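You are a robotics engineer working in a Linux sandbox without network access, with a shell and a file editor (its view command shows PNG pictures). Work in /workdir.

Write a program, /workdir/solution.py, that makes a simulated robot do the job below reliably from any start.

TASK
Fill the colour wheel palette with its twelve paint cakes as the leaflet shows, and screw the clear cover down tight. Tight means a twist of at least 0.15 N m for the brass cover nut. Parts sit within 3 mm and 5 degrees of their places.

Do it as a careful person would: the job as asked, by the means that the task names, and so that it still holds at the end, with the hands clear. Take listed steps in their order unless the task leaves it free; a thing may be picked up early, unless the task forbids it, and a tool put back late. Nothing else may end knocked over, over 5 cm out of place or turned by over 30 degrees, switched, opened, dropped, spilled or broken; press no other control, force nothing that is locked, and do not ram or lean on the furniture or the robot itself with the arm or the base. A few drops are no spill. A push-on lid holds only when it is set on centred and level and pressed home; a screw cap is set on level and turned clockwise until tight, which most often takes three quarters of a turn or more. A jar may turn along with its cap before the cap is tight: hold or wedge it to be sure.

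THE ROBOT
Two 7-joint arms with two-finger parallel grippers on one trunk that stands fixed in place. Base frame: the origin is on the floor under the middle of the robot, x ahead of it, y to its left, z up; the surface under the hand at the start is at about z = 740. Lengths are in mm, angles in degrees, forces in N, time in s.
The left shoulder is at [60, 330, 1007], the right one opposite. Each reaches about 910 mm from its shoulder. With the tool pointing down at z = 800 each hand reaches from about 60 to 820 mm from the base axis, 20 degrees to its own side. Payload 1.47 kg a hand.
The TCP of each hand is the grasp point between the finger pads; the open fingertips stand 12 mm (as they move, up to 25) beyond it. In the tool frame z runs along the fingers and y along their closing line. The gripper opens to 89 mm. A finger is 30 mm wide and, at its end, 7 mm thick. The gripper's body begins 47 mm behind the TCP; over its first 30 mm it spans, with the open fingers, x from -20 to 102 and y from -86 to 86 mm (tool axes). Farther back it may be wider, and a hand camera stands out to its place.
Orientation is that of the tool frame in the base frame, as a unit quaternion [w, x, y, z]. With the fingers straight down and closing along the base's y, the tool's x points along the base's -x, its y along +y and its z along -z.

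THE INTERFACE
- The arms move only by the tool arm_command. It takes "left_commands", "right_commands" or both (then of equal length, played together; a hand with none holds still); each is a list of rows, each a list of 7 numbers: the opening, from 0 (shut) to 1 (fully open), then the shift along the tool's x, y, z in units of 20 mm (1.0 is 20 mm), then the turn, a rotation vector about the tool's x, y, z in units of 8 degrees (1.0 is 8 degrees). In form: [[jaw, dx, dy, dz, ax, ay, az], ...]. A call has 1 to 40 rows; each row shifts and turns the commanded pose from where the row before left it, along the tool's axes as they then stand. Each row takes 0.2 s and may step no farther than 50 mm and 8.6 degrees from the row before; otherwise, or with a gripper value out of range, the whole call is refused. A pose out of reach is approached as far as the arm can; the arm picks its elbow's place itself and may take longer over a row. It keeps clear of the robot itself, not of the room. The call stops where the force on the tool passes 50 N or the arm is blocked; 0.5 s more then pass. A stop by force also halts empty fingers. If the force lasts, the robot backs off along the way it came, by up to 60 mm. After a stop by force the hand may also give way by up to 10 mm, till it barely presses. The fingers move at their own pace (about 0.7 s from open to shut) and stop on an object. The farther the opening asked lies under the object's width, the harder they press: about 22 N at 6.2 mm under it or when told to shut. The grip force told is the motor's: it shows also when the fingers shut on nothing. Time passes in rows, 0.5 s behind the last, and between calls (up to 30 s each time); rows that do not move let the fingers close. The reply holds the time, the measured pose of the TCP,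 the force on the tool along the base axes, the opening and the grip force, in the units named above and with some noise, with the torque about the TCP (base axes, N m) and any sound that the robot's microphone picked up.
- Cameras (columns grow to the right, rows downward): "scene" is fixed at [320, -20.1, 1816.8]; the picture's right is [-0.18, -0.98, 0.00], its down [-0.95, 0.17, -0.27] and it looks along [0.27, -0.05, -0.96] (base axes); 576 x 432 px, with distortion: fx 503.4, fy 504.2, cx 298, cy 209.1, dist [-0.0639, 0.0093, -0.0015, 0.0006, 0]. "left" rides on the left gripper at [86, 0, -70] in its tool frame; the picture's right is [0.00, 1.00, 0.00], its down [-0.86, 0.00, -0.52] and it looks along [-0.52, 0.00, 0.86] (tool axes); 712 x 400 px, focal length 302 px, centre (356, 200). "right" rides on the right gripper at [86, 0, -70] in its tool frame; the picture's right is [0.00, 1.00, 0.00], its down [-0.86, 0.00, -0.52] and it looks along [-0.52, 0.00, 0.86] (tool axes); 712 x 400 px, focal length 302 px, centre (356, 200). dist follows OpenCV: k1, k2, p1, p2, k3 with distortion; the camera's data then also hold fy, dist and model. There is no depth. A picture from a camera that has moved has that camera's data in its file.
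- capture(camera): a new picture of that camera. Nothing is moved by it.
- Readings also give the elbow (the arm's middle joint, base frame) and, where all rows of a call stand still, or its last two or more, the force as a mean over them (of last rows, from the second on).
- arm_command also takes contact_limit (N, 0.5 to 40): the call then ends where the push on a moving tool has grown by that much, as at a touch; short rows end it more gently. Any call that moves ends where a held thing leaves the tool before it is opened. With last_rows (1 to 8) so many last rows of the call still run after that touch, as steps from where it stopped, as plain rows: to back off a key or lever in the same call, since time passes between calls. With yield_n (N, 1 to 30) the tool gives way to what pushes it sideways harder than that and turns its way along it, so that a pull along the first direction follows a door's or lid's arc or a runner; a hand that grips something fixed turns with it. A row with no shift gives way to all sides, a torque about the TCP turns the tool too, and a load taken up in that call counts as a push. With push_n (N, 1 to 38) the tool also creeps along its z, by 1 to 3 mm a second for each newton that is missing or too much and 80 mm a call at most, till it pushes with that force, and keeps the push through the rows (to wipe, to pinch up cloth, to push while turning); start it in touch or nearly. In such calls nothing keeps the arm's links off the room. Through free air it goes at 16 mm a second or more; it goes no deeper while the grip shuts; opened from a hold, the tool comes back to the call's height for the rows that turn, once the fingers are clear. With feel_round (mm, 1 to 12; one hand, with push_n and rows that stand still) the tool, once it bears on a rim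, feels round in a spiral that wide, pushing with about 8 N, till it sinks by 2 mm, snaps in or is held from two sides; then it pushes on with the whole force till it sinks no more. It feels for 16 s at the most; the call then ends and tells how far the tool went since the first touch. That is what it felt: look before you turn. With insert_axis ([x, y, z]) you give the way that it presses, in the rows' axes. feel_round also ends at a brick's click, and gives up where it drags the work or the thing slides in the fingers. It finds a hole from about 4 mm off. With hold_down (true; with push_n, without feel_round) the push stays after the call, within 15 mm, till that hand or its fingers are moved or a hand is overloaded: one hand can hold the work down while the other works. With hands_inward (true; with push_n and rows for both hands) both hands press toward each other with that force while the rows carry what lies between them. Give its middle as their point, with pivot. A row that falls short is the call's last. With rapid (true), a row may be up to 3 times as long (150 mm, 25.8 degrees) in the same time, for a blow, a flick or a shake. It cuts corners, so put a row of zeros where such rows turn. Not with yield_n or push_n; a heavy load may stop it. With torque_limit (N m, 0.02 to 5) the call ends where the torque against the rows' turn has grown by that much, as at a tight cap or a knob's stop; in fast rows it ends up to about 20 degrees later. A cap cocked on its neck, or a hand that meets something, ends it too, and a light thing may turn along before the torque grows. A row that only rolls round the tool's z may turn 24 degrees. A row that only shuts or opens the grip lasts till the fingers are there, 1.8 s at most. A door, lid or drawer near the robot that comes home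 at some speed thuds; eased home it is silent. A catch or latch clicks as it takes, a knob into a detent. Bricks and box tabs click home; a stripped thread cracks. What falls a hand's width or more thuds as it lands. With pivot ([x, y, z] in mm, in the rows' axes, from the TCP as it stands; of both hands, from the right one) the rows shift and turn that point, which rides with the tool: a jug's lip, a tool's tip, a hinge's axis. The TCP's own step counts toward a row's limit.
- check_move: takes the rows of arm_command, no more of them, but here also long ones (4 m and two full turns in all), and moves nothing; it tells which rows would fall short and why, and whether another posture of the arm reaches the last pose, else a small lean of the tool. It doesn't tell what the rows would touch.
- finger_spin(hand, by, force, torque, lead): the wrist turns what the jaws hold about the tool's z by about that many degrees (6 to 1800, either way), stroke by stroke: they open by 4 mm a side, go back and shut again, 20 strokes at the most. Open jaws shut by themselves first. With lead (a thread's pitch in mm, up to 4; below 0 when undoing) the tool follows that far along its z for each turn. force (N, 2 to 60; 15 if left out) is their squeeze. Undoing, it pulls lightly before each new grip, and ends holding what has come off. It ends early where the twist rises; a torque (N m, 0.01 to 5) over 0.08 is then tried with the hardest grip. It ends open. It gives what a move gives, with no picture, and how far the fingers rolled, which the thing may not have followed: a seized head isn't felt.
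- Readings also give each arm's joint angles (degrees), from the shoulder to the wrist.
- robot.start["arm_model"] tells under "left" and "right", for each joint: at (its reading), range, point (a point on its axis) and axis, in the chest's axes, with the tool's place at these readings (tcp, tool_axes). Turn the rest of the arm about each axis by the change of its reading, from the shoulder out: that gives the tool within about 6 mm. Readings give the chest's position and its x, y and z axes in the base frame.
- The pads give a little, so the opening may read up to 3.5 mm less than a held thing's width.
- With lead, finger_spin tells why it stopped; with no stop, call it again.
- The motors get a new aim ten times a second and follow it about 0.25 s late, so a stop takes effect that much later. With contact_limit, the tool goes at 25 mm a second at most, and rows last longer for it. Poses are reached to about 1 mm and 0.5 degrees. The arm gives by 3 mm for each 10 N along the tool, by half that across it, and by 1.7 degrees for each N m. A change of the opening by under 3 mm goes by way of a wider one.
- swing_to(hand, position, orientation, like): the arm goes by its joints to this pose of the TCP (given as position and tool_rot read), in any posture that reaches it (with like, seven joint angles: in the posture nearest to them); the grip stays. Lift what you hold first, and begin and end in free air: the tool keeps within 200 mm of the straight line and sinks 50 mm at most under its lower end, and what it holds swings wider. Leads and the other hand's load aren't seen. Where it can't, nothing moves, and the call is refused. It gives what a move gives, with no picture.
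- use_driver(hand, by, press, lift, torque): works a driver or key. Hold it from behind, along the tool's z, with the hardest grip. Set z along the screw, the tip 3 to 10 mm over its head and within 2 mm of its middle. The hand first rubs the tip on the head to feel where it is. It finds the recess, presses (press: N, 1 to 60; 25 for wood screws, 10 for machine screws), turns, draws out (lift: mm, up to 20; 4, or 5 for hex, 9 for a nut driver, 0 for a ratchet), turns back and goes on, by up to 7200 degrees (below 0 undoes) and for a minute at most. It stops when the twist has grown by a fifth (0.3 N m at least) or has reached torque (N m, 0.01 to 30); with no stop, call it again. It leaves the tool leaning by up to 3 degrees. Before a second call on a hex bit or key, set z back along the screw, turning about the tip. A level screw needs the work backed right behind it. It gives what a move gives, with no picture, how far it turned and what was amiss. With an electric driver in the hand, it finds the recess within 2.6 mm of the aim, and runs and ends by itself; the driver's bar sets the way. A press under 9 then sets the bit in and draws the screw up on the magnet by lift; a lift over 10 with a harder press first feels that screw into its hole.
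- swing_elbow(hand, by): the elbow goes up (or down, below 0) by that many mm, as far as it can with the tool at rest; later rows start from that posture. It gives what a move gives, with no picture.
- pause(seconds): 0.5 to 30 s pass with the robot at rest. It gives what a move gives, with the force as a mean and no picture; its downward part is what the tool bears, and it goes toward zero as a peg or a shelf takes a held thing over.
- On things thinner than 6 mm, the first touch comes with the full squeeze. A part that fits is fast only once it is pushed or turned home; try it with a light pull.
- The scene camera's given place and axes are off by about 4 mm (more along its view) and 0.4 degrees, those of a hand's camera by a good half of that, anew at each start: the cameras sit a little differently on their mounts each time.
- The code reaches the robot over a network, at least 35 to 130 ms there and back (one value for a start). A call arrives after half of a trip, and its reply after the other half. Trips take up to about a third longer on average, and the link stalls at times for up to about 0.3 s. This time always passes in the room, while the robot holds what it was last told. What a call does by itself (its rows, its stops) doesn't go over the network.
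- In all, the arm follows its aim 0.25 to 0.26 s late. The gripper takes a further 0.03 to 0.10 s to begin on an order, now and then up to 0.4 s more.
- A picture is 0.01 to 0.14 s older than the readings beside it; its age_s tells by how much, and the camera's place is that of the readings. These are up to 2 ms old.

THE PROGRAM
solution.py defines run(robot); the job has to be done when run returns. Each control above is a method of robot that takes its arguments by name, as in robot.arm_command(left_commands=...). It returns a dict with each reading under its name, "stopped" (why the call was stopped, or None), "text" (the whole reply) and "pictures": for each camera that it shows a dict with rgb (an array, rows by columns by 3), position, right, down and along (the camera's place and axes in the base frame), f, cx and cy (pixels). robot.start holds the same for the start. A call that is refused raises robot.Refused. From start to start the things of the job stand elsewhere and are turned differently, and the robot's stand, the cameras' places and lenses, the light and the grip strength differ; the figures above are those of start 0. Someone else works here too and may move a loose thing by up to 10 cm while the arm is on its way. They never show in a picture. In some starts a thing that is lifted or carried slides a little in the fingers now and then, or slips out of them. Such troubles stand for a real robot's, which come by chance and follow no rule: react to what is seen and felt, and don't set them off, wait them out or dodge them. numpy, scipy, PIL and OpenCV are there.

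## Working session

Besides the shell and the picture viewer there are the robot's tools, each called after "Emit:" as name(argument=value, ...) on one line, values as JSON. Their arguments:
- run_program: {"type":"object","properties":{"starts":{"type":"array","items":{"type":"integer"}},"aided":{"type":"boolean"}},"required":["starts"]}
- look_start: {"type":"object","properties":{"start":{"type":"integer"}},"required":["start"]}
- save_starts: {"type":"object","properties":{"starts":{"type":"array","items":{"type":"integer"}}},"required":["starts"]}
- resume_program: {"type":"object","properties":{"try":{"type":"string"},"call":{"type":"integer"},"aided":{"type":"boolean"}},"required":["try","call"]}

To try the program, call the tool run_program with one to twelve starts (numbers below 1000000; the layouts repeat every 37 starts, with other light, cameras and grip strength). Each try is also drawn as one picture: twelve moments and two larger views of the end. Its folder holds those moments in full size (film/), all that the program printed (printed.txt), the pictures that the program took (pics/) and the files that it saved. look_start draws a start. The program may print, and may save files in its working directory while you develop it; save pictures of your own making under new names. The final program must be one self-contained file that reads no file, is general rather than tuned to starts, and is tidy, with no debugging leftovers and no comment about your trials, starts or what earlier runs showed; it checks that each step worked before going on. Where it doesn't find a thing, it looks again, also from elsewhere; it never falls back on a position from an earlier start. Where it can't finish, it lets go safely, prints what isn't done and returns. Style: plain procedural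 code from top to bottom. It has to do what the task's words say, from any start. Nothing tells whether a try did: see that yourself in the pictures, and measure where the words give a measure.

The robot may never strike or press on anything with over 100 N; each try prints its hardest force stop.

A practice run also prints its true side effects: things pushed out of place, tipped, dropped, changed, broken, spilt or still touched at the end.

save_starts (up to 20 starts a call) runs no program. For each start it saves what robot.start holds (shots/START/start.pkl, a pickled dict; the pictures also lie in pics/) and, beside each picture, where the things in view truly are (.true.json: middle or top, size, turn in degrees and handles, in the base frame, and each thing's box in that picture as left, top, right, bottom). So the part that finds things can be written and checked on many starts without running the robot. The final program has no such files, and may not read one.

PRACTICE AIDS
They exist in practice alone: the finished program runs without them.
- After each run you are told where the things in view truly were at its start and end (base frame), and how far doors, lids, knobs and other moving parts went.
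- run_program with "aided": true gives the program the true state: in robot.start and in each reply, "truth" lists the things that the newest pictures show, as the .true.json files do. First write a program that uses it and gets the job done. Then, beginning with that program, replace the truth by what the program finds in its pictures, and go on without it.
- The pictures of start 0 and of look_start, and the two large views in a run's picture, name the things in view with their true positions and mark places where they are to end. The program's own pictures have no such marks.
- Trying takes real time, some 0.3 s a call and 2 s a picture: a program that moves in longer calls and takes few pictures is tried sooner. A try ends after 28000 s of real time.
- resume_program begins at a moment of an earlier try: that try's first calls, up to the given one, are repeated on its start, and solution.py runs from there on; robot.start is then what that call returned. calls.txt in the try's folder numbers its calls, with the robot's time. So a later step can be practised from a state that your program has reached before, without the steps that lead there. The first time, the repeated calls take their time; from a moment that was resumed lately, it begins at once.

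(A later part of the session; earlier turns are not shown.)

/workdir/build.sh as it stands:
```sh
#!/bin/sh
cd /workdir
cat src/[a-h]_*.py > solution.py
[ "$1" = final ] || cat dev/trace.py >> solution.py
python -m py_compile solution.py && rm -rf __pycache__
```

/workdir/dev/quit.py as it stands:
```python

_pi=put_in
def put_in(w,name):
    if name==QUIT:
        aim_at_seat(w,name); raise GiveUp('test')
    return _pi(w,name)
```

```bash
cd /workdir && for d in runs/023_*; do echo $d; sed -n '/===== nut/,$p' $(find $d -name trace.txt) | cut -c1-230; done; ./build.sh; (echo "import random; QUIT=random.Random().choice(['orange','yellow'])"; cat dev/quit.py) >> solution.py
```

```text
runs/023_start29
 694.7 c490 bring_home ===== nut
 694.7 c490   plan_grasp right [ 362. -249.  770.] h20 t0 cost7  
 696.8 c492    swing right [ 14. -23.   0. 149.   0.  54.  -5.]
 701.9 c495   inspect #76 True [ 361.4 -249.9  746.9] t0>-164 s0.72 true [ 361. -250.  747.] t0 
 707.8 c499  take right gap 28.1 held [-0.1 -0.  21.4] lean 0 
 712.3 c502   in_hand #77 -> [-0.3  0.2 21.4] lean 0.0 sup 0.21 true [-0.3  0.1 21.6] t4 
 712.3 c502   palette_stands #77 True [397.2 -89.  753.2] yaw -14.2 sup 0.54 
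 718.8 c510   touch [393.  -88.6 829.6] [-0.3 -0.9 -0.2]
 720.4 c510  put_in True [0.1 0.1 6.7] 
 720.4 c511  ! finger_spin {'hand': 'right', 'by': 400, 'torque': 0.07, 'lead': 1.0} [392.8 -88.9 828.8] 42.0 400.0 
 748.9 c511  LEFT LOOSE
 753.2 c516   palette_stands #78 True [397.1 -88.7 753.2] yaw -14.2 sup 0.58 
 753.2 c516   sits nut n1 0.88 off [-0.4  0.1  4.8] tilt 0.6 sup 0.86 true [394. -89. 808.] t4 
 753.2 c516  check_seat True 
 755.8 c519  palette_stands #79 True [397.  -89.  753.2] yaw -14.2 sup 0.55 
 755.8 c519  sits nut n1 0.87 off [-0.5  0.1  5. ] tilt 0.1 sup 0.86 true [394. -89. 808.] t4 
 755.8 c519 check_seat True 
 758.5 c522 ! finger_spin {'hand': 'right', 'by': 720, 'torque': 0.07, 'lead': 1.0} [393.2 -89.  823.8] 41.6 720.0 
 807.6 c523 ! finger_spin {'hand': 'right', 'by': 720, 'torque': 0.07, 'lead': 1.0} [392.8 -88.7 820.7] 41.6 720.0 
 857.2 c524 ! finger_spin {'hand': 'right', 'by': 720, 'torque': 0.07, 'lead': 1.0} [392.9 -89.4 820.9] 41.6 321.0 the twist at the wrist rose to the torque asked for
 903.8 c525 ! finger_spin {'hand': 'right', 'by': 30, 'torque': 0.22, 'lead': 1.0} [392.8 -89.4 820.9] 41.6 1.0 the twist at the wrist rose to the torque asked for
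 920.2 c530  swing right [-15. -29.   0. 139.   0.  70. -15.]
runs/023_start4
 911.6 c621 bring_home ===== nut
 911.6 c621   plan_grasp right [ 643. -234.  778.] h10 t0 cost0  
 915.2 c624   inspect #94 True [ 643.2 -233.7  755.9] t0>-161 s0.69 true [ 643. -234.  756.] t0 
 921.7 c629  take right gap 27.6 held [ 1.4  0.  22.2] lean -0 
 925.7 c632   in_hand #95 -> [ 1.1  0.1 22.2] lean 0.0 sup 0.25 true [ 1.6 -0.2 21.9] t1 
 925.7 c632   palette_stands #95 True [628.8 -63.8 756.9] yaw 179.2 sup 0.53 
 930.5 c638   touch [627.6 -64.1 834.2] [-0.2  0.   0.9]
 932.5 c638  put_in True [-0.2 -0.2  6.7] 
 932.5 c639  ! finger_spin {'hand': 'right', 'by': 400, 'torque': 0.07, 'lead': 1.0} [628.4 -63.7 833.8] 41.8 400.0 
 960.5 c639  LEFT LOOSE
 964.9 c644   palette_stands #96 True [629.  -64.  756.9] yaw 179.4 sup 0.62 
 964.9 c644   sits nut n1 0.86 off [-0.3  0.   5.2] tilt 0.8 sup 0.86 true [629. -64. 811.] t0 
 964.9 c644  check_seat True 
 967.6 c647  palette_stands #97 True [628.8 -64.1 756.9] yaw 179.5 sup 0.57 
 967.6 c647  sits nut n1 0.86 off [-0.4 -0.   5.2] tilt 0.6 sup 0.86 true [629. -64. 811.] t0 
 967.6 c647 check_seat True 
 971.1 c651 ! finger_spin {'hand': 'right', 'by': 720, 'torque': 0.07, 'lead': 1.0} [628.2 -63.7 829.2] 41.7 720.0 
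1019.8 c652 ! finger_spin {'hand': 'right', 'by': 720, 'torque': 0.07, 'lead': 1.0} [629.  -63.7 827.9] 41.7 720.0 
1068.7 c653 ! finger_spin {'hand': 'right', 'by': 720, 'torque': 0.07, 'lead': 1.0} [628.7 -63.6 827.9] 41.7 314.0 the twist at the wrist rose to the torque asked for
1103.0 c654 ! finger_spin {'hand': 'right', 'by': 30, 'torque': 0.22, 'lead': 1.0} [628.8 -63.8 827.8] 41.7 11.0 the twist at the wrist rose to the torque asked for
1119.7 c659  swing right [-14. -28.  -0. 138.  -0.  70. -14.]
```

Emit:
run_program(starts=[4,6], aided=true)

```text
start 4: the program ran to its end; ended at 247 s after 152 calls; force stops 0; side effects: none; picture: runs/024_start4/film.png
truly, at the start (base frame, mm): colour wheel palette middle [656.0, -53.0, 780.0], turned 89.0 degrees; yellow paint cake middle [389.0, 96.0, 750.0], turned 44.0 degrees; orange paint cake middle [617.0, 160.0, 759.0], turned -164.0 degrees; red paint cake middle [714.0, 322.0, 750.0], turned 39.0 degrees; pink paint cake middle [615.0, 333.0, 750.0], turned 58.0 degrees; purple paint cake middle [489.0, -1.0, 750.0], turned -69.0 degrees; blue paint cake middle [611.0, 225.0, 759.0], turned -14.0 degrees; teal paint cake middle [573.0, 300.0, 753.0], turned -180.0 degrees; green paint cake middle [685.0, 253.0, 759.0], turned 53.0 degrees; brown paint cake middle [827.0, 241.0, 759.0], turned -121.0 degrees; black paint cake middle [808.0, -30.0, 759.0], turned 4.0 degrees; grey paint cake middle [857.0, 58.0, 759.0], turned 135.0 degrees; white paint cake middle [710.0, 120.0, 759.0], turned -35.0 degrees; clear palette cover middle [709.0, -396.0, 758.0], turned 149.0 degrees; brass cover nut middle [643.0, -234.0, 756.0], turned 175.0 degrees
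truly, at the end (base frame, mm): colour wheel palette middle [626.0, -60.0, 780.0], turned 89.0 degrees; yellow paint cake middle [551.0, -59.0, 768.0], turned 7.0 degrees; orange paint cake middle [617.0, 159.0, 759.0], turned -169.0 degrees; red paint cake middle [714.0, 322.0, 750.0], turned 39.0 degrees; pink paint cake middle [615.0, 333.0, 750.0], turned 58.0 degrees; purple paint cake middle [489.0, -1.0, 750.0], turned -69.0 degrees; blue paint cake middle [611.0, 225.0, 759.0], turned -14.0 degrees; teal paint cake middle [573.0, 300.0, 753.0], turned -180.0 degrees; green paint cake middle [685.0, 253.0, 759.0], turned 53.0 degrees; brown paint cake middle [827.0, 241.0, 759.0], turned -121.0 degrees; black paint cake middle [808.0, -30.0, 759.0], turned 4.0 degrees; grey paint cake middle [857.0, 58.0, 759.0], turned 135.0 degrees; white paint cake middle [710.0, 120.0, 759.0], turned -35.0 degrees; clear palette cover middle [709.0, -396.0, 758.0], turned 149.0 degrees; brass cover nut middle [643.0, -234.0, 756.0], turned 175.0 degrees
Stopped: test
Not in place: orange, red, pink, purple, blue, teal, green, brown, black, grey, white, cover, nut
calls 152 pics 26 cpu 40 elbow (441.0, 1) wall 594

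start 6: the program ran to its end; ended at 129 s after 76 calls; force stops 0; side effects: none; picture: runs/024_start6/film.png
truly, at the start (base frame, mm): colour wheel palette middle [611.0, -148.0, 780.0], turned -1.0 degrees; yellow paint cake middle [626.0, 2.0, 759.0], turned 102.0 degrees; orange paint cake middle [473.0, 51.0, 759.0], turned 47.0 degrees; red paint cake middle [406.0, -207.0, 750.0], turned 90.0 degrees; pink paint cake middle [440.0, -10.0, 754.0], turned 12.0 degrees; purple paint cake middle [450.0, 234.0, 750.0], turned 136.0 degrees; blue paint cake middle [315.0, -19.0, 750.0], turned -109.0 degrees; teal paint cake middle [667.0, 104.0, 759.0], turned 115.0 degrees; green paint cake middle [650.0, 246.0, 750.0], turned -78.0 degrees; brown paint cake middle [751.0, -73.0, 759.0], turned 83.0 degrees; black paint cake middle [504.0, 238.0, 750.0], turned 136.0 degrees; grey paint cake middle [377.0, -84.0, 750.0], turned 100.0 degrees; white paint cake middle [595.0, 257.0, 750.0], turned 66.0 degrees; clear palette cover middle [537.0, -453.0, 758.0], turned -79.0 degrees; brass cover nut middle [460.0, -179.0, 756.0], turned 41.0 degrees; paint project board middle [610.0, -165.0, 744.0], turned -90.0 degrees
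truly, at the end (base frame, mm): colour wheel palette middle [611.0, -148.0, 780.0], turned -1.0 degrees; yellow paint cake middle [625.0, 5.0, 759.0], turned 102.0 degrees; orange paint cake middle [473.0, 51.0, 759.0], turned 47.0 degrees; red paint cake middle [406.0, -207.0, 750.0], turned 90.0 degrees; pink paint cake middle [440.0, -10.0, 754.0], turned 12.0 degrees; purple paint cake middle [450.0, 234.0, 750.0], turned 136.0 degrees; blue paint cake middle [315.0, -19.0, 750.0], turned -109.0 degrees; teal paint cake middle [667.0, 104.0, 759.0], turned 115.0 degrees; green paint cake middle [650.0, 246.0, 750.0], turned -78.0 degrees; brown paint cake middle [751.0, -73.0, 759.0], turned 83.0 degrees; black paint cake middle [504.0, 238.0, 750.0], turned 136.0 degrees; grey paint cake middle [377.0, -84.0, 750.0], turned 100.0 degrees; white paint cake middle [595.0, 257.0, 750.0], turned 66.0 degrees; clear palette cover middle [537.0, -453.0, 758.0], turned -79.0 degrees; brass cover nut middle [460.0, -179.0, 756.0], turned 41.0 degrees; paint project board middle [610.0, -165.0, 744.0], turned -90.0 degrees
Stopped: test
Not in place: yellow, orange, red, pink, purple, blue, teal, green, brown, black, grey, white, cover, nut
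calls 76 pics 15 cpu 31 elbow (357.9, 1) wall 493
```

```bash
cd /workdir && tail -n 12 runs/023_start29/calls.txt | cut -c1-200; cat > solution.py <<'E'
import numpy as np
def run(robot):
    def nut(r):
        return [(t['name'][:12],t.get('turn') or t.get('turned') or t.get('turn_deg') or t) for t in r.get('truth') or [] if 'nut' in t['name'] or 'wheel' in t['name']]
    r=robot.arm_command(right_commands=[[0,0,0,0,0,0,0]]*4)
    print(r['right_finger_gap'],r['right_finger_force'],r['right_torque'])
    for k in range(14):
        r=robot.arm_command(right_commands=[[0,0,0,0,0,0,0.5/8]]+[[0,0,0,0,0,0,0]]*4)
        c=robot.capture(camera='right')
        print(k,0.5*(k+1),r['right_torque'],r['right_joint angles'][6],str(nut(c))[:300])
E
```

```text
520 757.1 s arm_command
521 758.5 s arm_command
522 807.6 s finger_spin
523 857.2 s finger_spin
524 903.8 s finger_spin
525 916.2 s finger_spin
526 917.4 s arm_command
527 918.5 s arm_command
528 919.4 s arm_command
529 920.2 s arm_command
530 922.5 s swing_to
531 923.4 s arm_command
```

Emit:
resume_program(try="023_start29", call=525, aided=true)

```text
start 29: the program ran to its end; ended at 928 s after 29 calls; force stops 0; side effects: wheel cover is still touched; wheel nut is still touched; picture: runs/025_start29/film.png
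truly, at the start (base frame, mm): colour wheel palette middle [396.0, -89.0, 777.0], turned -104.0 degrees; yellow paint cake middle [567.0, 70.0, 759.0], turned -62.0 degrees; orange paint cake middle [645.0, 81.0, 759.0], turned 75.0 degrees; red paint cake middle [604.0, 186.0, 754.0], turned 83.0 degrees; pink paint cake middle [715.0, 82.0, 759.0], turned -95.0 degrees; purple paint cake middle [527.0, 120.0, 759.0], turned -15.0 degrees; blue paint cake middle [582.0, -128.0, 759.0], turned -44.0 degrees; teal paint cake middle [362.0, 121.0, 750.0], turned -131.0 degrees; green paint cake middle [760.0, 86.0, 759.0], turned 34.0 degrees; brown paint cake middle [748.0, -12.0, 759.0], turned 32.0 degrees; black paint cake middle [493.0, 265.0, 750.0], turned -8.0 degrees; grey paint cake middle [742.0, 154.0, 759.0], turned 98.0 degrees; white paint cake middle [732.0, -225.0, 759.0], turned -108.0 degrees; clear palette cover middle [610.0, -476.0, 758.0], turned 11.0 degrees; brass cover nut middle [361.0, -250.0, 747.0], turned -102.0 degrees; paint project board middle [610.0, -165.0, 744.0], turned -90.0 degrees
truly, at the end (base frame, mm): colour wheel palette middle [394.0, -89.0, 777.0], turned -104.0 degrees; yellow paint cake middle [467.0, -107.0, 769.0], turned -81.0 degrees; orange paint cake middle [448.0, -141.0, 768.0], turned 110.0 degrees; red paint cake middle [414.0, -161.0, 766.0], turned 11.0 degrees; pink paint cake middle [376.0, -161.0, 763.0], turned 33.0 degrees; purple paint cake middle [342.0, -142.0, 761.0], turned 53.0 degrees; blue paint cake middle [323.0, -109.0, 760.0], turned 46.0 degrees; teal paint cake middle [322.0, -70.0, 760.0], turned -78.0 degrees; green paint cake middle [341.0, -36.0, 761.0], turned 56.0 degrees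; brown paint cake middle [374.0, -16.0, 763.0], turned -152.0 degrees; black paint cake middle [412.0, -16.0, 766.0], turned -42.0 degrees; grey paint cake middle [446.0, -35.0, 768.0], turned 43.0 degrees; white paint cake middle [466.0, -68.0, 769.0], turned -48.0 degrees; clear palette cover middle [392.0, -89.0, 786.0], turned 57.0 degrees; brass cover nut middle [392.0, -89.0, 803.0], turned -111.0 degrees; paint project board middle [610.0, -165.0, 744.0], turned -90.0 degrees
'tilt': 3, 'foot_top_z': [738.0, 815.0]}), ('brass cover ', {'name': 'brass cover nut', 'centre': [392.0, -88.0, 803.0], 'size': [28.0, 28.0, 14.0], 'yaw': -108.0, 'tilt':
7 4.0 [-0.08, -0.09, 0.09] -20.8 [('colour wheel', {'name': 'colour wheel palette', 'centre': [394.0, -88.0, 777.0], 'size': [198.0, 198.0, 62.0], 'yaw': -104.0, 'tilt': 3, 'foot_top_z': [738.0, 815.0]}), ('brass cover ', {'name': 'brass cover nut', 'centre': [392.0, -88.0, 803.0], 'size': [28.0, 28.0, 14.0], 'yaw': -108.0, 'tilt':
8 4.5 [0.02, 0.0, 0.08] -20.2 [('colour wheel', {'name': 'colour wheel palette', 'centre': [394.0, -88.0, 777.0], 'size': [198.0, 198.0, 62.0], 'yaw': -104.0, 'tilt': 3, 'foot_top_z': [738.0, 815.0]}), ('brass cover ', {'name': 'brass cover nut', 'centre': [392.0, -88.0, 803.0], 'size': [28.0, 28.0, 14.0], 'yaw': -109.0, 'tilt':
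9 5.0 [0.03, 0.05, 0.04] -19.7 [('colour wheel', {'name': 'colour wheel palette', 'centre': [394.0, -88.0, 777.0], 'size': [198.0, 198.0, 62.0], 'yaw': -104.0, 'tilt': 3, 'foot_top_z': [738.0, 815.0]}), ('brass cover ', {'name': 'brass cover nut', 'centre': [392.0, -88.0, 803.0], 'size': [28.0, 28.0, 14.0], 'yaw': -109.0, 'tilt':
10 5.5 [-0.02, 0.04, 0.07] -19.2 [('colour wheel', {'name': 'colour wheel palette', 'centre': [394.0, -88.0, 777.0], 'size': [198.0, 198.0, 62.0], 'yaw': -104.0, 'tilt': 3, 'foot_top_z': [738.0, 815.0]}), ('brass cover ', {'name': 'brass cover nut', 'centre': [392.0, -88.0, 803.0], 'size': [28.0, 28.0, 14.0], 'yaw': -110.0, 'tilt':
11 6.0 [0.01, -0.01, 0.11] -18.8 [('colour wheel', {'name': 'colour wheel palette', 'centre': [394.0, -89.0, 777.0], 'size': [198.0, 198.0, 62.0], 'yaw': -104.0, 'tilt': 3, 'foot_top_z': [738.0, 815.0]}), ('brass cover ', {'name': 'brass cover nut', 'centre': [392.0, -89.0, 803.0], 'size': [28.0, 28.0, 14.0], 'yaw': -110.0, 'tilt':
12 6.5 [0.0, 0.01, 0.1] -18.3 [('colour wheel', {'name': 'colour wheel palette', 'centre': [394.0, -89.0, 777.0], 'size': [198.0, 198.0, 62.0], 'yaw': -104.0, 'tilt': 3, 'foot_top_z': [738.0, 815.0]}), ('brass cover ', {'name': 'brass cover nut', 'centre': [392.0, -89.0, 803.0], 'size': [28.0, 28.0, 14.0], 'yaw': -111.0, 'tilt':
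13 7.0 [0.0, 0.04, 0.07] -17.8 [('colour wheel', {'name': 'colour wheel palette', 'centre': [394.0, -89.0, 777.0], 'size': [198.0, 198.0, 62.0], 'yaw': -104.0, 'tilt': 3, 'foot_top_z': [738.0, 815.0]}), ('brass cover ', {'name': 'brass cover nut', 'centre': [392.0, -89.0, 803.0], 'size': [28.0, 28.0, 14.0], 'yaw': -111.0, 'tilt':
```

```bash
cd /workdir && cut -c1-60 runs/025_start29/printed.txt; cat > solution.py <<'E'
import numpy as np
def run(robot):
    def nut(r):
        return [(t['yaw'],t['centre'][2]) for t in r.get('truth') or [] if 'nut' in t['name'] or 'wheel' in t['name'] or 'cover' in t['name']]
    r=robot.arm_command(right_commands=[[0,0,0,0,0,0,0]]*4)
    print(r['right_finger_gap'],r['right_finger_force'],r['right_torque'])
    for k in range(24):
        r=robot.arm_command(right_commands=[[0,0,0,0,0,0,1/8]]*3)
        p=robot.pause(seconds=1.0)
        c=robot.capture(camera='right')
        print(3*(k+1),r['right_torque'],p['right_torque'],p['right_ft_force'],nut(c))
    print(p['text'])
E
```

```text
27.6 20.9 [-0.05, -0.04, -0.02]
0 0.5 [-0.01, -0.16, 0.06] -24.0 [('colour wheel', {'name': 
1 1.0 [0.0, -0.09, 0.1] -23.5 [('colour wheel', {'name': 'co
2 1.5 [-0.08, -0.15, 0.07] -23.0 [('colour wheel', {'name': 
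3 2.0 [-0.04, -0.15, 0.12] -22.5 [('colour wheel', {'name': 
4 2.5 [0.03, 0.0, 0.07] -22.1 [('colour wheel', {'name': 'co
5 3.0 [0.0, -0.04, 0.11] -21.4 [('colour wheel', {'name': 'c
6 3.5 [0.03, -0.08, 0.15] -21.0 [('colour wheel', {'name': '
7 4.0 [-0.08, -0.09, 0.09] -20.8 [('colour wheel', {'name': 
8 4.5 [0.02, 0.0, 0.08] -20.2 [('colour wheel', {'name': 'co
9 5.0 [0.03, 0.05, 0.04] -19.7 [('colour wheel', {'name': 'c
10 5.5 [-0.02, 0.04, 0.07] -19.2 [('colour wheel', {'name': 
11 6.0 [0.01, -0.01, 0.11] -18.8 [('colour wheel', {'name': 
12 6.5 [0.0, 0.01, 0.1] -18.3 [('colour wheel', {'name': 'co
13 7.0 [0.0, 0.04, 0.07] -17.8 [('colour wheel', {'name': 'c
```

Emit:
resume_program(try="023_start29", call=525, aided=true)

```text
start 29: the program ran to its end; ended at 972 s after 73 calls; force stops 0; side effects: wheel cover is still touched; wheel nut is still touched; picture: runs/026_start29/film.png
truly, at the start (base frame, mm): colour wheel palette middle [396.0, -89.0, 777.0], turned -104.0 degrees; yellow paint cake middle [567.0, 70.0, 759.0], turned -62.0 degrees; orange paint cake middle [645.0, 81.0, 759.0], turned 75.0 degrees; red paint cake middle [604.0, 186.0, 754.0], turned 83.0 degrees; pink paint cake middle [715.0, 82.0, 759.0], turned -95.0 degrees; purple paint cake middle [527.0, 120.0, 759.0], turned -15.0 degrees; blue paint cake middle [582.0, -128.0, 759.0], turned -44.0 degrees; teal paint cake middle [362.0, 121.0, 750.0], turned -131.0 degrees; green paint cake middle [760.0, 86.0, 759.0], turned 34.0 degrees; brown paint cake middle [748.0, -12.0, 759.0], turned 32.0 degrees; black paint cake middle [493.0, 265.0, 750.0], turned -8.0 degrees; grey paint cake middle [742.0, 154.0, 759.0], turned 98.0 degrees; white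 paint cake middle [732.0, -225.0, 759.0], turned -108.0 degrees; clear palette cover middle [610.0, -476.0, 758.0], turned 11.0 degrees; brass cover nut middle [361.0, -250.0, 747.0], turned -102.0 degrees; paint project board middle [610.0, -165.0, 744.0], turned -90.0 degrees
truly, at the end (base frame, mm): colour wheel palette middle [393.0, -89.0, 777.0], turned -105.0 degrees; yellow paint cake middle [465.0, -107.0, 769.0], turned -82.0 degrees; orange paint cake middle [446.0, -141.0, 768.0], turned 109.0 degrees; red paint cake middle [413.0, -161.0, 766.0], turned 11.0 degrees; pink paint cake middle [374.0, -161.0, 763.0], turned 32.0 degrees; purple paint cake middle [341.0, -142.0, 761.0], turned 53.0 degrees; blue paint cake middle [321.0, -108.0, 760.0], turned 45.0 degrees; teal paint cake middle [321.0, -69.0, 760.0], turned -78.0 degrees; green paint cake middle [340.0, -36.0, 761.0], turned 55.0 degrees; brown paint cake middle [373.0, -16.0, 763.0], turned -152.0 degrees; black paint cake middle [412.0, -16.0, 766.0], turned -43.0 degrees; grey paint cake middle [445.0, -35.0, 768.0], turned 43.0 degrees; white paint cake middle [465.0, -69.0, 769.0], turned -48.0 degrees; clear palette cover middle [391.0, -88.0, 786.0], turned 57.0 degrees; brass cover nut middle [391.0, -89.0, 802.0], turned -140.0 degrees; paint project board middle [610.0, -165.0, 744.0], turned -90.0 degrees
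[(-104.0, 777.0), (57.0, 786.0), (-121.0, 802.0)]
30 [-0.2, -0.2, 0.11] [-0.2, -0.16, 0.07] [2.8, 1.9, -0.2] [(-104.0, 777.0), (57.0, 786.0), (-122.0, 802.0)]
33 [-0.13, -0.2, 0.16] [-0.17, -0.23, 0.08] [2.5, 2.2, 0.4] [(-104.0, 777.0), (57.0, 786.0), (-123.0, 802.0)]
36 [-0.05, -0.2, 0.11] [-0.07, -0.2, 0.03] [4.3, 2.5, -0.1] [(-104.0, 777.0), (57.0, 786.0), (-123.0, 803.0)]
39 [0.0, -0.09, 0.17] [-0.01, -0.11, 0.02] [3.4, 1.3, 0.6] [(-104.0, 777.0), (57.0, 786.0), (-124.0, 802.0)]
42 [-0.07, -0.07, 0.23] [-0.11, -0.04, 0.17] [-0.6, -0.5, 0.7] [(-104.0, 777.0), (57.0, 786.0), (-125.0, 802.0)]
45 [-0.13, -0.09, 0.15] [-0.17, -0.1, 0.07] [0.3, 0.3, 0.1] [(-104.0, 777.0), (57.0, 786.0), (-126.0, 802.0)]
48 [-0.01, -0.05, 0.3] [-0.06, -0.07, 0.24] [-0.5, 0.0, 0.3] [(-104.0, 777.0), (57.0, 786.0), (-128.0, 802.0)]
51 [-0.02, -0.06, 0.2] [0.01, -0.09, 0.1] [0.1, -0.2, 0.2] [(-104.0, 777.0), (57.0, 786.0), (-131.0, 802.0)]
54 [-0.25, -0.06, 0.19] [-0.24, -0.06, 0.08] [0.8, -2.5, -0.7] [(-104.0, 777.0), (57.0, 786.0), (-133.0, 802.0)]
57 [-0.18, -0.05, 0.17] [-0.19, -0.04, 0.09] [0.7, 0.2, 0.6] [(-104.0, 777.0), (57.0, 786.0), (-135.0, 802.0)]
60 [-0.22, -0.08, 0.18] [-0.22, -0.14, 0.14] [2.4, -1.6, 0.1] [(-104.0, 777.0), (57.0, 786.0), (-136.0, 802.0)]
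63 [-0.07, -0.07, 0.14] [-0.07, -0.03, 0.1] [3.6, -1.5, -0.2] [(-105.0, 777.0), (57.0, 786.0), (-138.0, 802.0)]
66 [-0.28, -0.09, 0.16] [-0.23, -0.04, 0.07] [3.8, -0.7, 0.8] [(-105.0, 777.0), (57.0, 786.0), (-139.0, 802.0)]
69 [-0.23, -0.07, 0.15] [-0.21, -0.08, 0.08] [2.7, -1.4, 0.4] [(-105.0, 777.0), (57.0, 786.0), (-140.0, 802.0)]
72 [-0.24, -0.1, 0.06] [-0.16, -0.08, 0.04] [2.9, -0.2, -0.1] [(-105.0, 777.0), (57.0, 786.0), (-140.0, 802.0)]
clock: 972.1
left_position: [331.1, 309.1, 1000.6]
left_tool_rot: [-0.002, 1.0, 0.0, -0.005]
left_ft_force: [0.1, -0.4, 0.0]
left_mean force: [-0.25, -0.03, -0.14]
left_torque: [0.02, -0.03, 0.02]
left_finger_gap: 66.8
left_finger_force: 0.0
left_joint angles: [4.3, -41.0, 0.2, 146.1, -0.1, 75.4, 4.4]
left_elbow: [-92.8, 341.5, 1264.0]
right_position: [393.1, -89.4, 820.8]
right_tool_rot: [-0.011, 0.996, -0.084, 0.022]
right_ft_force: [2.9, -0.2, -0.1]
right_mean force: [2.86, -1.27, -0.07]
right_torque: [-0.16, -0.08, 0.04]
right_finger_gap: 27.9
right_finger_force: 20.8
right_joint angles: [19.4, 1.9, 16.6, 142.8, -2.2, 32.6, 47.4]
right_elbow: [111.8, -293.6, 1299.1]
chest position: [0.1, 0.1, 1007.1]
chest axes: [[1.0, 0.0, -0.0001], [0.0, 1.0, 0.0], [0.0001, 0.0, 1.0]]
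```

```bash
cd /workdir && cat runs/026_start29/printed.txt | cut -c1-250
```

```text
27.6 20.9 [-0.05, -0.04, -0.02]
3 [-0.05, -0.17, 0.23] [-0.02, -0.16, 0.05] [2.0, 0.7, 0.6] [(-104.0, 777.0), (57.0, 786.0), (-108.0, 803.0)]
6 [-0.07, -0.07, 0.11] [-0.05, -0.16, 0.04] [-0.8, 0.3, 1.4] [(-104.0, 777.0), (57.0, 786.0), (-109.0, 803.0)]
9 [-0.08, -0.08, 0.16] [-0.12, -0.12, 0.04] [-0.1, 0.5, 0.6] [(-104.0, 777.0), (57.0, 786.0), (-110.0, 803.0)]
12 [-0.06, -0.15, 0.17] [-0.09, -0.13, 0.13] [-0.3, 0.0, -0.9] [(-104.0, 777.0), (57.0, 786.0), (-112.0, 803.0)]
15 [0.05, -0.04, 0.13] [0.0, -0.06, 0.07] [-0.4, -0.4, 0.4] [(-104.0, 777.0), (57.0, 786.0), (-115.0, 803.0)]
18 [-0.12, -0.12, 0.09] [-0.09, -0.18, 0.06] [2.7, 1.0, -0.4] [(-104.0, 777.0), (57.0, 786.0), (-117.0, 802.0)]
21 [-0.04, -0.03, 0.19] [0.0, -0.02, 0.05] [-0.2, 0.5, 0.0] [(-104.0, 777.0), (57.0, 786.0), (-118.0, 802.0)]
24 [-0.01, -0.01, 0.17] [-0.01, -0.05, 0.06] [0.3, -0.4, -0.4] [(-104.0, 777.0), (57.0, 786.0), (-120.0, 802.0)]
27 [-0.05, -0.11, 0.14] [-0.03, -0.13, 0.07] [2.3, 1.3, 0.5] [(-104.0, 777.0), (57.0, 786.0), (-121.0, 802.0)]
30 [-0.2, -0.2, 0.11] [-0.2, -0.16, 0.07] [2.8, 1.9, -0.2] [(-104.0, 777.0), (57.0, 786.0), (-122.0, 802.0)]
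33 [-0.13, -0.2, 0.16] [-0.17, -0.23, 0.08] [2.5, 2.2, 0.4] [(-104.0, 777.0), (57.0, 786.0), (-123.0, 802.0)]
36 [-0.05, -0.2, 0.11] [-0.07, -0.2, 0.03] [4.3, 2.5, -0.1] [(-104.0, 777.0), (57.0, 786.0), (-123.0, 803.0)]
39 [0.0, -0.09, 0.17] [-0.01, -0.11, 0.02] [3.4, 1.3, 0.6] [(-104.0, 777.0), (57.0, 786.0), (-124.0, 802.0)]
42 [-0.07, -0.07, 0.23] [-0.11, -0.04, 0.17] [-0.6, -0.5, 0.7] [(-104.0, 777.0), (57.0, 786.0), (-125.0, 802.0)]
45 [-0.13, -0.09, 0.15] [-0.17, -0.1, 0.07] [0.3, 0.3, 0.1] [(-104.0, 777.0), (57.0, 786.0), (-126.0, 802.0)]
48 [-0.01, -0.05, 0.3] [-0.06, -0.07, 0.24] [-0.5, 0.0, 0.3] [(-104.0, 777.0), (57.0, 786.0), (-128.0, 802.0)]
51 [-0.02, -0.06, 0.2] [0.01, -0.09, 0.1] [0.1, -0.2, 0.2] [(-104.0, 777.0), (57.0, 786.0), (-131.0, 802.0)]
54 [-0.25, -0.06, 0.19] [-0.24, -0.06, 0.08] [0.8, -2.5, -0.7] [(-104.0, 777.0), (57.0, 786.0), (-133.0, 802.0)]
57 [-0.18, -0.05, 0.17] [-0.19, -0.04, 0.09] [0.7, 0.2, 0.6] [(-104.0, 777.0), (57.0, 786.0), (-135.0, 802.0)]
60 [-0.22, -0.08, 0.18] [-0.22, -0.14, 0.14] [2.4, -1.6, 0.1] [(-104.0, 777.0), (57.0, 786.0), (-136.0, 802.0)]
63 [-0.07, -0.07, 0.14] [-0.07, -0.03, 0.1] [3.6, -1.5, -0.2] [(-105.0, 777.0), (57.0, 786.0), (-138.0, 802.0)]
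66 [-0.28, -0.09, 0.16] [-0.23, -0.04, 0.07] [3.8, -0.7, 0.8] [(-105.0, 777.0), (57.0, 786.0), (-139.0, 802.0)]
69 [-0.23, -0.07, 0.15] [-0.21, -0.08, 0.08] [2.7, -1.4, 0.4] [(-105.0, 777.0), (57.0, 786.0), (-140.0, 802.0)]
72 [-0.24, -0.1, 0.06] [-0.16, -0.08, 0.04] [2.9, -0.2, -0.1] [(-105.0, 777.0), (57.0, 786.0), (-140.0, 802.0)]
clock: 972.1
left_position: [331.1, 309.1, 1000.6]
left_tool_rot: [-0.002, 1.0, 0.0, -0.005]
left_ft_force: [0.1, -0.4, 0.0]
left_mean force: [-0.25, -0.03, -0.14]
left_torque: [0.02, -0.03, 0.02]
left_finger_gap: 66.8
left_finger_force: 0.0
left_joint angles: [4.3, -41.0, 0.2, 146.1, -0.1, 75.4, 4.4]
left_elbow: [-92.8, 341.5, 1264.0]
right_position: [393.1, -89.4, 820.8]
right_tool_rot: [-0.011, 0.996, -0.084, 0.022]
right_ft_force: [2.9, -0.2, -0.1]
right_mean force: [2.86, -1.27, -0.07]
right_torque: [-0.16, -0.08, 0.04]
right_finger_gap: 27.9
right_finger_force: 20.8
right_joint angles: [19.4, 1.9, 16.6, 142.8, -2.2, 32.6, 47.4]
right_elbow: [111.8, -293.6, 1299.1]
chest position: [0.1, 0.1, 1007.1]
chest axes: [[1.0, 0.0, -0.0001], [0.0, 1.0, 0.0], [0.0001, 0.0, 1.0]]
```

```bash
cd /workdir && cat > solution.py <<'E'
import numpy as np
def run(robot):
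    def nut():
        r=robot.capture(camera='right')
        return [(t['yaw'],t['centre'][2]) for t in r.get('truth') or [] if 'nut' in t['name'] or 'wheel' in t['name']]
    print(nut())
    r=robot.finger_spin(hand='right',by=240,lead=1.0); print(r['fingers rolled'],r['stopped'],nut())
    for T in (0.03,0.05,0.07,0.1,0.13,0.16,0.2,0.24,0.28,0.32,0.36,0.4,0.5,0.6):
        for k in range(3):
            r=robot.finger_spin(hand='right',by=40,torque=T,lead=1.0)
            print(T,r['fingers rolled'],(r['stopped'] or '')[:30],nut(),r['clock'],[l for l in r['text'].split('\n') if 'sound' in l])
            if r['stopped']: break
    print(r['text'][:600])
E
```

```text
(no output)
```

Emit:
resume_program(try="023_start29", call=523, aided=true)

```text
start 29: the program ran to its end; ended at 1197 s after 53 calls; force stops 0; side effects: none; picture: runs/027_start29/film.png
truly, at the start (base frame, mm): colour wheel palette middle [396.0, -89.0, 777.0], turned -104.0 degrees; yellow paint cake middle [567.0, 70.0, 759.0], turned -62.0 degrees; orange paint cake middle [645.0, 81.0, 759.0], turned 75.0 degrees; red paint cake middle [604.0, 186.0, 754.0], turned 83.0 degrees; pink paint cake middle [715.0, 82.0, 759.0], turned -95.0 degrees; purple paint cake middle [527.0, 120.0, 759.0], turned -15.0 degrees; blue paint cake middle [582.0, -128.0, 759.0], turned -44.0 degrees; teal paint cake middle [362.0, 121.0, 750.0], turned -131.0 degrees; green paint cake middle [760.0, 86.0, 759.0], turned 34.0 degrees; brown paint cake middle [748.0, -12.0, 759.0], turned 32.0 degrees; black paint cake middle [493.0, 265.0, 750.0], turned -8.0 degrees; grey paint cake middle [742.0, 154.0, 759.0], turned 98.0 degrees; white paint cake middle [732.0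, -225.0, 759.0], turned -108.0 degrees; clear palette cover middle [610.0, -476.0, 758.0], turned 11.0 degrees; brass cover nut middle [361.0, -250.0, 747.0], turned -102.0 degrees; paint project board middle [610.0, -165.0, 744.0], turned -90.0 degrees
truly, at the end (base frame, mm): colour wheel palette middle [381.0, -90.0, 776.0], turned -121.0 degrees; yellow paint cake middle [446.0, -129.0, 768.0], turned -97.0 degrees; orange paint cake middle [418.0, -156.0, 766.0], turned 93.0 degrees; red paint cake middle [380.0, -165.0, 764.0], turned -5.0 degrees; pink paint cake middle [343.0, -155.0, 762.0], turned 16.0 degrees; purple paint cake middle [316.0, -127.0, 761.0], turned 37.0 degrees; blue paint cake middle [307.0, -90.0, 760.0], turned 29.0 degrees; green paint cake middle [345.0, -25.0, 762.0], turned 39.0 degrees; brown paint cake middle [382.0, -15.0, 764.0], turned -168.0 degrees; black paint cake middle [419.0, -26.0, 766.0], turned -59.0 degrees; grey paint cake middle [447.0, -54.0, 768.0], turned 27.0 degrees; white paint cake middle [456.0, -91.0, 768.0], turned -64.0 degrees; clear palette cover middle [380.0, -90.0, 786.0], turned 53.0 degrees; brass cover nut middle [380.0, -90.0, 802.0], turned -139.0 degrees; paint project board middle [610.0, -165.0, 744.0], turned -90.0 degrees
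[(-104.0, 777.0), (-122.0, 803.0)]
240.0 None [(-104.0, 777.0), (-2.0, 803.0)]
0.03 21.0 the twist at the wrist rose to [(-104.0, 777.0), (-23.0, 803.0)] 892.9 []
0.05 40.0  [(-104.0, 777.0), (-69.0, 803.0)] 914.5 []
0.05 12.0 the twist at the wrist rose to [(-104.0, 777.0), (-84.0, 803.0)] 926.6 []
0.07 1.0 the twist at the wrist rose to [(-104.0, 777.0), (-89.0, 803.0)] 943.8 []
0.1 2.0 the twist at the wrist rose to [(-104.0, 777.0), (-94.0, 802.0)] 955.3 []
0.13 2.0 the twist at the wrist rose to [(-104.0, 777.0), (-99.0, 802.0)] 972.5 []
0.16 2.0 the twist at the wrist rose to [(-104.0, 777.0), (-103.0, 802.0)] 989.5 []
0.2 1.0 the twist at the wrist rose to [(-104.0, 777.0), (-107.0, 802.0)] 1007.6 []
0.24 2.0 the twist at the wrist rose to [(-104.0, 777.0), (-111.0, 802.0)] 1019.0 []
0.28 1.0 the twist at the wrist rose to [(-104.0, 777.0), (-112.0, 802.0)] 1030.2 []
0.32 40.0  [(-104.0, 777.0), (-119.0, 802.0)] 1037.2 []
0.32 40.0  [(-105.0, 777.0), (-120.0, 802.0)] 1050.5 []
0.32 40.0  [(-111.0, 776.0), (-128.0, 802.0)] 1063.8 []
0.36 40.0  [(-120.0, 776.0), (-137.0, 802.0)] 1076.8 []
0.36 40.0  [(-120.0, 776.0), (-137.0, 802.0)] 1083.5 []
0.36 40.0  [(-121.0, 776.0), (-138.0, 802.0)] 1095.9 []
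0.4 40.0  [(-121.0, 776.0), (-138.0, 802.0)] 1108.3 []
0.4 40.0  [(-121.0, 776.0), (-138.0, 802.0)] 1121.6 []
0.4 40.0  [(-121.0, 776.0), (-138.0, 802.0)] 1127.7 []
0.5 40.0  [(-121.0, 776.0), (-139.0, 802.0)] 1139.8 []
0.5 40.0  [(-121.0, 776.0), (-139.0, 802.0)] 1152.7 []
0.5 40.0  [(-121.0, 776.0), (-139.0, 802.0)] 1159.1 []
0.6 40.0  [(-121.0, 776.0), (-139.0, 802.0)] 1171.8 []
0.6 40.0  [(-121.0, 776.0), (-139.0, 802.0)] 1183.9 []
0.6 40.0  [(-121.0, 776.0), (-139.0, 802.0)] 1196.5 []
clock: 1196.5
left_position: [331.0, 309.1, 1000.6]
left_tool_rot: [-0.002, 1.0, 0.0, -0.005]
left_ft_force: [0.3, -0.2, 0.5]
left_mean force: [0.08, 0.19, -0.04]
left_torque: [-0.01, 0.0, 0.01]
left_finger_gap: 66.8
left_finger_force: 0.0
left_joint angles: [4.3, -41.0, 0.2, 146.1, -0.1, 75.4, 4.4]
left_elbow: [-92.8, 341.5, 1264.0]
right_position: [377.7, -89.3, 828.7]
right_tool_rot: [-0.025, 0.821, -0.57, -0.007]
right_ft_force: [-0.9, 0.2, 0.9]
right_mean force: [-0.08, 0.1, -0.3]
right_torque: [0.0, -0.03, 0.0]
right_finger_gap: 41.8
right_finger_force: 0.1
right_joint angles: [18.7, -1.
```

```bash
cd /workdir && cat runs/027_start29/printed.txt | cut -c1-250; ls runs | head -80
```

```text
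[(-104.0, 777.0), (-122.0, 803.0)]
240.0 None [(-104.0, 777.0), (-2.0, 803.0)]
0.03 21.0 the twist at the wrist rose to [(-104.0, 777.0), (-23.0, 803.0)] 892.9 []
0.05 40.0  [(-104.0, 777.0), (-69.0, 803.0)] 914.5 []
0.05 12.0 the twist at the wrist rose to [(-104.0, 777.0), (-84.0, 803.0)] 926.6 []
0.07 1.0 the twist at the wrist rose to [(-104.0, 777.0), (-89.0, 803.0)] 943.8 []
0.1 2.0 the twist at the wrist rose to [(-104.0, 777.0), (-94.0, 802.0)] 955.3 []
0.13 2.0 the twist at the wrist rose to [(-104.0, 777.0), (-99.0, 802.0)] 972.5 []
0.16 2.0 the twist at the wrist rose to [(-104.0, 777.0), (-103.0, 802.0)] 989.5 []
0.2 1.0 the twist at the wrist rose to [(-104.0, 777.0), (-107.0, 802.0)] 1007.6 []
0.24 2.0 the twist at the wrist rose to [(-104.0, 777.0), (-111.0, 802.0)] 1019.0 []
0.28 1.0 the twist at the wrist rose to [(-104.0, 777.0), (-112.0, 802.0)] 1030.2 []
0.32 40.0  [(-104.0, 777.0), (-119.0, 802.0)] 1037.2 []
0.32 40.0  [(-105.0, 777.0), (-120.0, 802.0)] 1050.5 []
0.32 40.0  [(-111.0, 776.0), (-128.0, 802.0)] 1063.8 []
0.36 40.0  [(-120.0, 776.0), (-137.0, 802.0)] 1076.8 []
0.36 40.0  [(-120.0, 776.0), (-137.0, 802.0)] 1083.5 []
0.36 40.0  [(-121.0, 776.0), (-138.0, 802.0)] 1095.9 []
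0.4 40.0  [(-121.0, 776.0), (-138.0, 802.0)] 1108.3 []
0.4 40.0  [(-121.0, 776.0), (-138.0, 802.0)] 1121.6 []
0.4 40.0  [(-121.0, 776.0), (-138.0, 802.0)] 1127.7 []
0.5 40.0  [(-121.0, 776.0), (-139.0, 802.0)] 1139.8 []
0.5 40.0  [(-121.0, 776.0), (-139.0, 802.0)] 1152.7 []
0.5 40.0  [(-121.0, 776.0), (-139.0, 802.0)] 1159.1 []
0.6 40.0  [(-121.0, 776.0), (-139.0, 802.0)] 1171.8 []
0.6 40.0  [(-121.0, 776.0), (-139.0, 802.0)] 1183.9 []
0.6 40.0  [(-121.0, 776.0), (-139.0, 802.0)] 1196.5 []
clock: 1196.5
left_position: [331.0, 309.1, 1000.6]
left_tool_rot: [-0.002, 1.0, 0.0, -0.005]
left_ft_force: [0.3, -0.2, 0.5]
left_mean force: [0.08, 0.19, -0.04]
left_torque: [-0.01, 0.0, 0.01]
left_finger_gap: 66.8
left_finger_force: 0.0
left_joint angles: [4.3, -41.0, 0.2, 146.1, -0.1, 75.4, 4.4]
left_elbow: [-92.8, 341.5, 1264.0]
right_position: [377.7, -89.3, 828.7]
right_tool_rot: [-0.025, 0.821, -0.57, -0.007]
right_ft_force: [-0.9, 0.2, 0.9]
right_mean force: [-0.08, 0.1, -0.3]
right_torque: [0.0, -0.03, 0.0]
right_finger_gap: 41.8
right_finger_force: 0.1
right_joint angles: [18.7, -1.
002_start1
004_start0
005_start0
006_start0
007_start0
008_start0
009_start0
010_start1
010_start25
011_start1
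011_start11
011_start14
011_start18
011_start29
011_start30
011_start33
011_start4
011_start8
011_start9
012_start29
013_start0
014_start1
014_start14
014_start4
014_start9
015_start11
015_start18
015_start25
015_start29
015_start30
015_start8
016_start39
016_start40
016_start42
016_start43
016_start44
016_start47
016_start49
016_start50
016_start57
016_start70
017_start43
017_start50
018_start15
018_start16
018_start17
018_start19
019_start21
019_start22
019_start23
019_start24
019_start26
019_start27
020_start15
020_start16
020_start17
020_start28
021_start15
021_start31
021_start32
021_start34
021_start35
021_start36
022_start10
022_start2
022_start3
022_start33
022_start35
022_start5
023_start29
023_start4
024_start4
024_start6
025_start29
026_start29
027_start29
```

```bash
cd /workdir && for d in runs/01[3-9]_* runs/02[0-2]_*; do t=$(find $d -name trace.txt); [ -n "$t" ] && echo $d $(grep finger_spin $t | sed -E "s/.*'torque': ([0-9.]+).*\] [0-9.]+ ([0-9.]+) ?(.{0,9}).*/\1:\2\3/" | sed 's/the twist/T/' | tr '\n' ' '); done; cat > solution.py <<'E'
import numpy as np
def run(robot):
    def nut():
        r=robot.capture(camera='right')
        return [(t['yaw'],t['centre'][0],t['centre'][1]) for t in r.get('truth') or [] if 'nut' in t['name'] or 'wheel' in t['name']]
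    print(nut())
    for by,T in [(720,0.07),(30,.1),(30,.15),(30,.2),(30,.22),(12,.25),(12,.25),(12,.25),(12,.25),(12,.28),(12,.28),(12,.3),(12,.3),(12,.35),(12,.35),(12,.2)]:
        r=robot.finger_spin(hand='right',by=by,torque=T,lead=1.0)
        print(T,r['fingers rolled'],(r['stopped'] or '')[:30],nut(),r['clock'],[l for l in r['text'].split('\n') if 'sound' in l])
E
```

```text
runs/013_start0 0.07:160.0the grip 0.22:0.0the jaws 0.07:240.0the grip 0.22:0.0the jaws 0.07:1060.0 0.07:900.0 0.07:364.0T 0.22:11.0T
runs/014_start1 0.07:720.0 0.07:720.0 0.07:720.0 0.07:2.0T 0.22:11.0T
runs/014_start14 0.07:720.0 0.07:720.0 0.07:675.0T 0.22:30.0 0.22:2.0T
runs/014_start4 0.07:720.0 0.07:720.0 0.07:720.0 0.07:2.0T 0.22:11.0T
runs/014_start9 0.07:720.0 0.07:720.0 0.07:720.0 0.07:2.0T 0.22:11.0T
runs/015_start11 0.07:720.0 0.07:720.0 0.07:720.0 0.07:1.0T 0.22:11.0T
runs/015_start18 0.07:720.0 0.07:720.0 0.07:720.0 0.07:2.0T 0.22:11.0T
runs/015_start25 0.07:569.0 0.07:720.0 0.07:720.0 0.07:113.0T 0.22:17.0T
runs/015_start29 0.07:720.0 0.07:720.0 0.07:720.0 0.07:2.0T 0.22:11.0T
runs/015_start30 0.07:720.0 0.07:720.0 0.07:720.0 0.07:2.0T 0.22:11.0T
runs/015_start8 0.07:720.0 0.07:720.0 0.07:720.0 0.07:2.0T 0.22:11.0T
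runs/016_start39 0.07:720.0 0.07:720.0 0.07:720.0 0.07:1.0T 0.22:11.0T
runs/016_start40 0.07:720.0 0.07:720.0 0.07:720.0 0.07:2.0T 0.22:11.0T
runs/016_start42 0.07:720.0 0.07:720.0 0.07:720.0 0.07:2.0T 0.22:11.0T
runs/016_start43 0.07:720.0 0.07:720.0 0.07:720.0 0.07:2.0T 0.22:17.0T
runs/016_start44 0.07:720.0 0.07:720.0 0.07:720.0 0.07:2.0T 0.22:11.0T
runs/016_start47 0.07:720.0 0.07:720.0 0.07:672.0T 0.22:11.0T
runs/016_start49 0.07:720.0 0.07:720.0 0.07:672.0T 0.22:17.0T
runs/016_start50 0.07:720.0 0.07:720.0 0.07:720.0 0.07:2.0T 0.22:11.0T
runs/016_start57 0.07:720.0 0.07:720.0 0.07:720.0 0.07:2.0T 0.22:11.0T
runs/016_start70 0.07:720.0 0.07:720.0 0.07:720.0 0.07:2.0T 0.22:11.0T
runs/017_start43
runs/017_start50
runs/018_start15
runs/018_start16 0.07:720.0 0.07:720.0 0.07:720.0 0.07:2.0T 0.22:11.0T
runs/018_start17 0.07:720.0 0.07:720.0 0.07:720.0 0.07:2.0T 0.22:11.0T
runs/018_start19 0.07:720.0 0.07:720.0 0.07:674.0T 0.22:11.0T
runs/019_start21 0.07:720.0 0.07:720.0 0.07:720.0 0.07:2.0T 0.22:11.0T
runs/019_start22 0.07:720.0 0.07:720.0 0.07:720.0 0.07:2.0T 0.22:11.0T
runs/019_start23 0.07:720.0 0.07:720.0 0.07:720.0 0.07:2.0T 0.22:11.0T
runs/019_start24 0.07:720.0 0.07:720.0 0.07:720.0 0.07:2.0T 0.22:11.0T
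runs/019_start26 0.07:720.0 0.07:720.0 0.07:720.0 0.07:2.0T 0.22:11.0T
runs/019_start27 0.07:720.0 0.07:720.0 0.07:720.0 0.07:2.0T 0.22:12.0T
runs/020_start15
runs/020_start16 0.07:720.0 0.07:720.0 0.07:720.0 0.07:2.0T 0.22:11.0T
runs/020_start17 0.07:720.0 0.07:720.0 0.07:720.0 0.07:1.0T 0.22:11.0T
runs/020_start28 0.07:720.0 0.07:720.0 0.07:720.0 0.07:2.0T 0.22:11.0T
runs/021_start15 0.07:720.0 0.07:720.0 0.07:720.0 0.07:1.0T 0.22:11.0T
runs/021_start31 0.07:720.0 0.07:720.0 0.07:720.0 0.07:2.0T 0.22:1.0T
runs/021_start32 0.07:720.0 0.07:720.0 0.07:675.0T 0.22:30.0 0.22:1.0T
runs/021_start34 0.07:720.0 0.07:720.0 0.07:720.0 0.07:2.0T 0.22:11.0T
runs/021_start35 0.07:720.0 0.07:720.0 0.07:720.0 0.07:3.0T 0.22:11.0T
runs/021_start36
runs/022_start10 0.07:720.0 0.07:720.0 0.07:720.0 0.07:2.0T 0.22:11.0T
runs/022_start2 0.07:720.0 0.07:720.0 0.07:720.0 0.07:2.0T 0.22:11.0T
runs/022_start3 0.07:720.0 0.07:720.0 0.07:720.0 0.07:2.0T 0.22:11.0T
runs/022_start33
runs/022_start35 0.07:720.0 0.07:720.0 0.07:684.0T 0.22:11.0T
runs/022_start5 0.07:720.0 0.07:720.0 0.07:720.0 0.07:2.0T 0.22:2.0T
```

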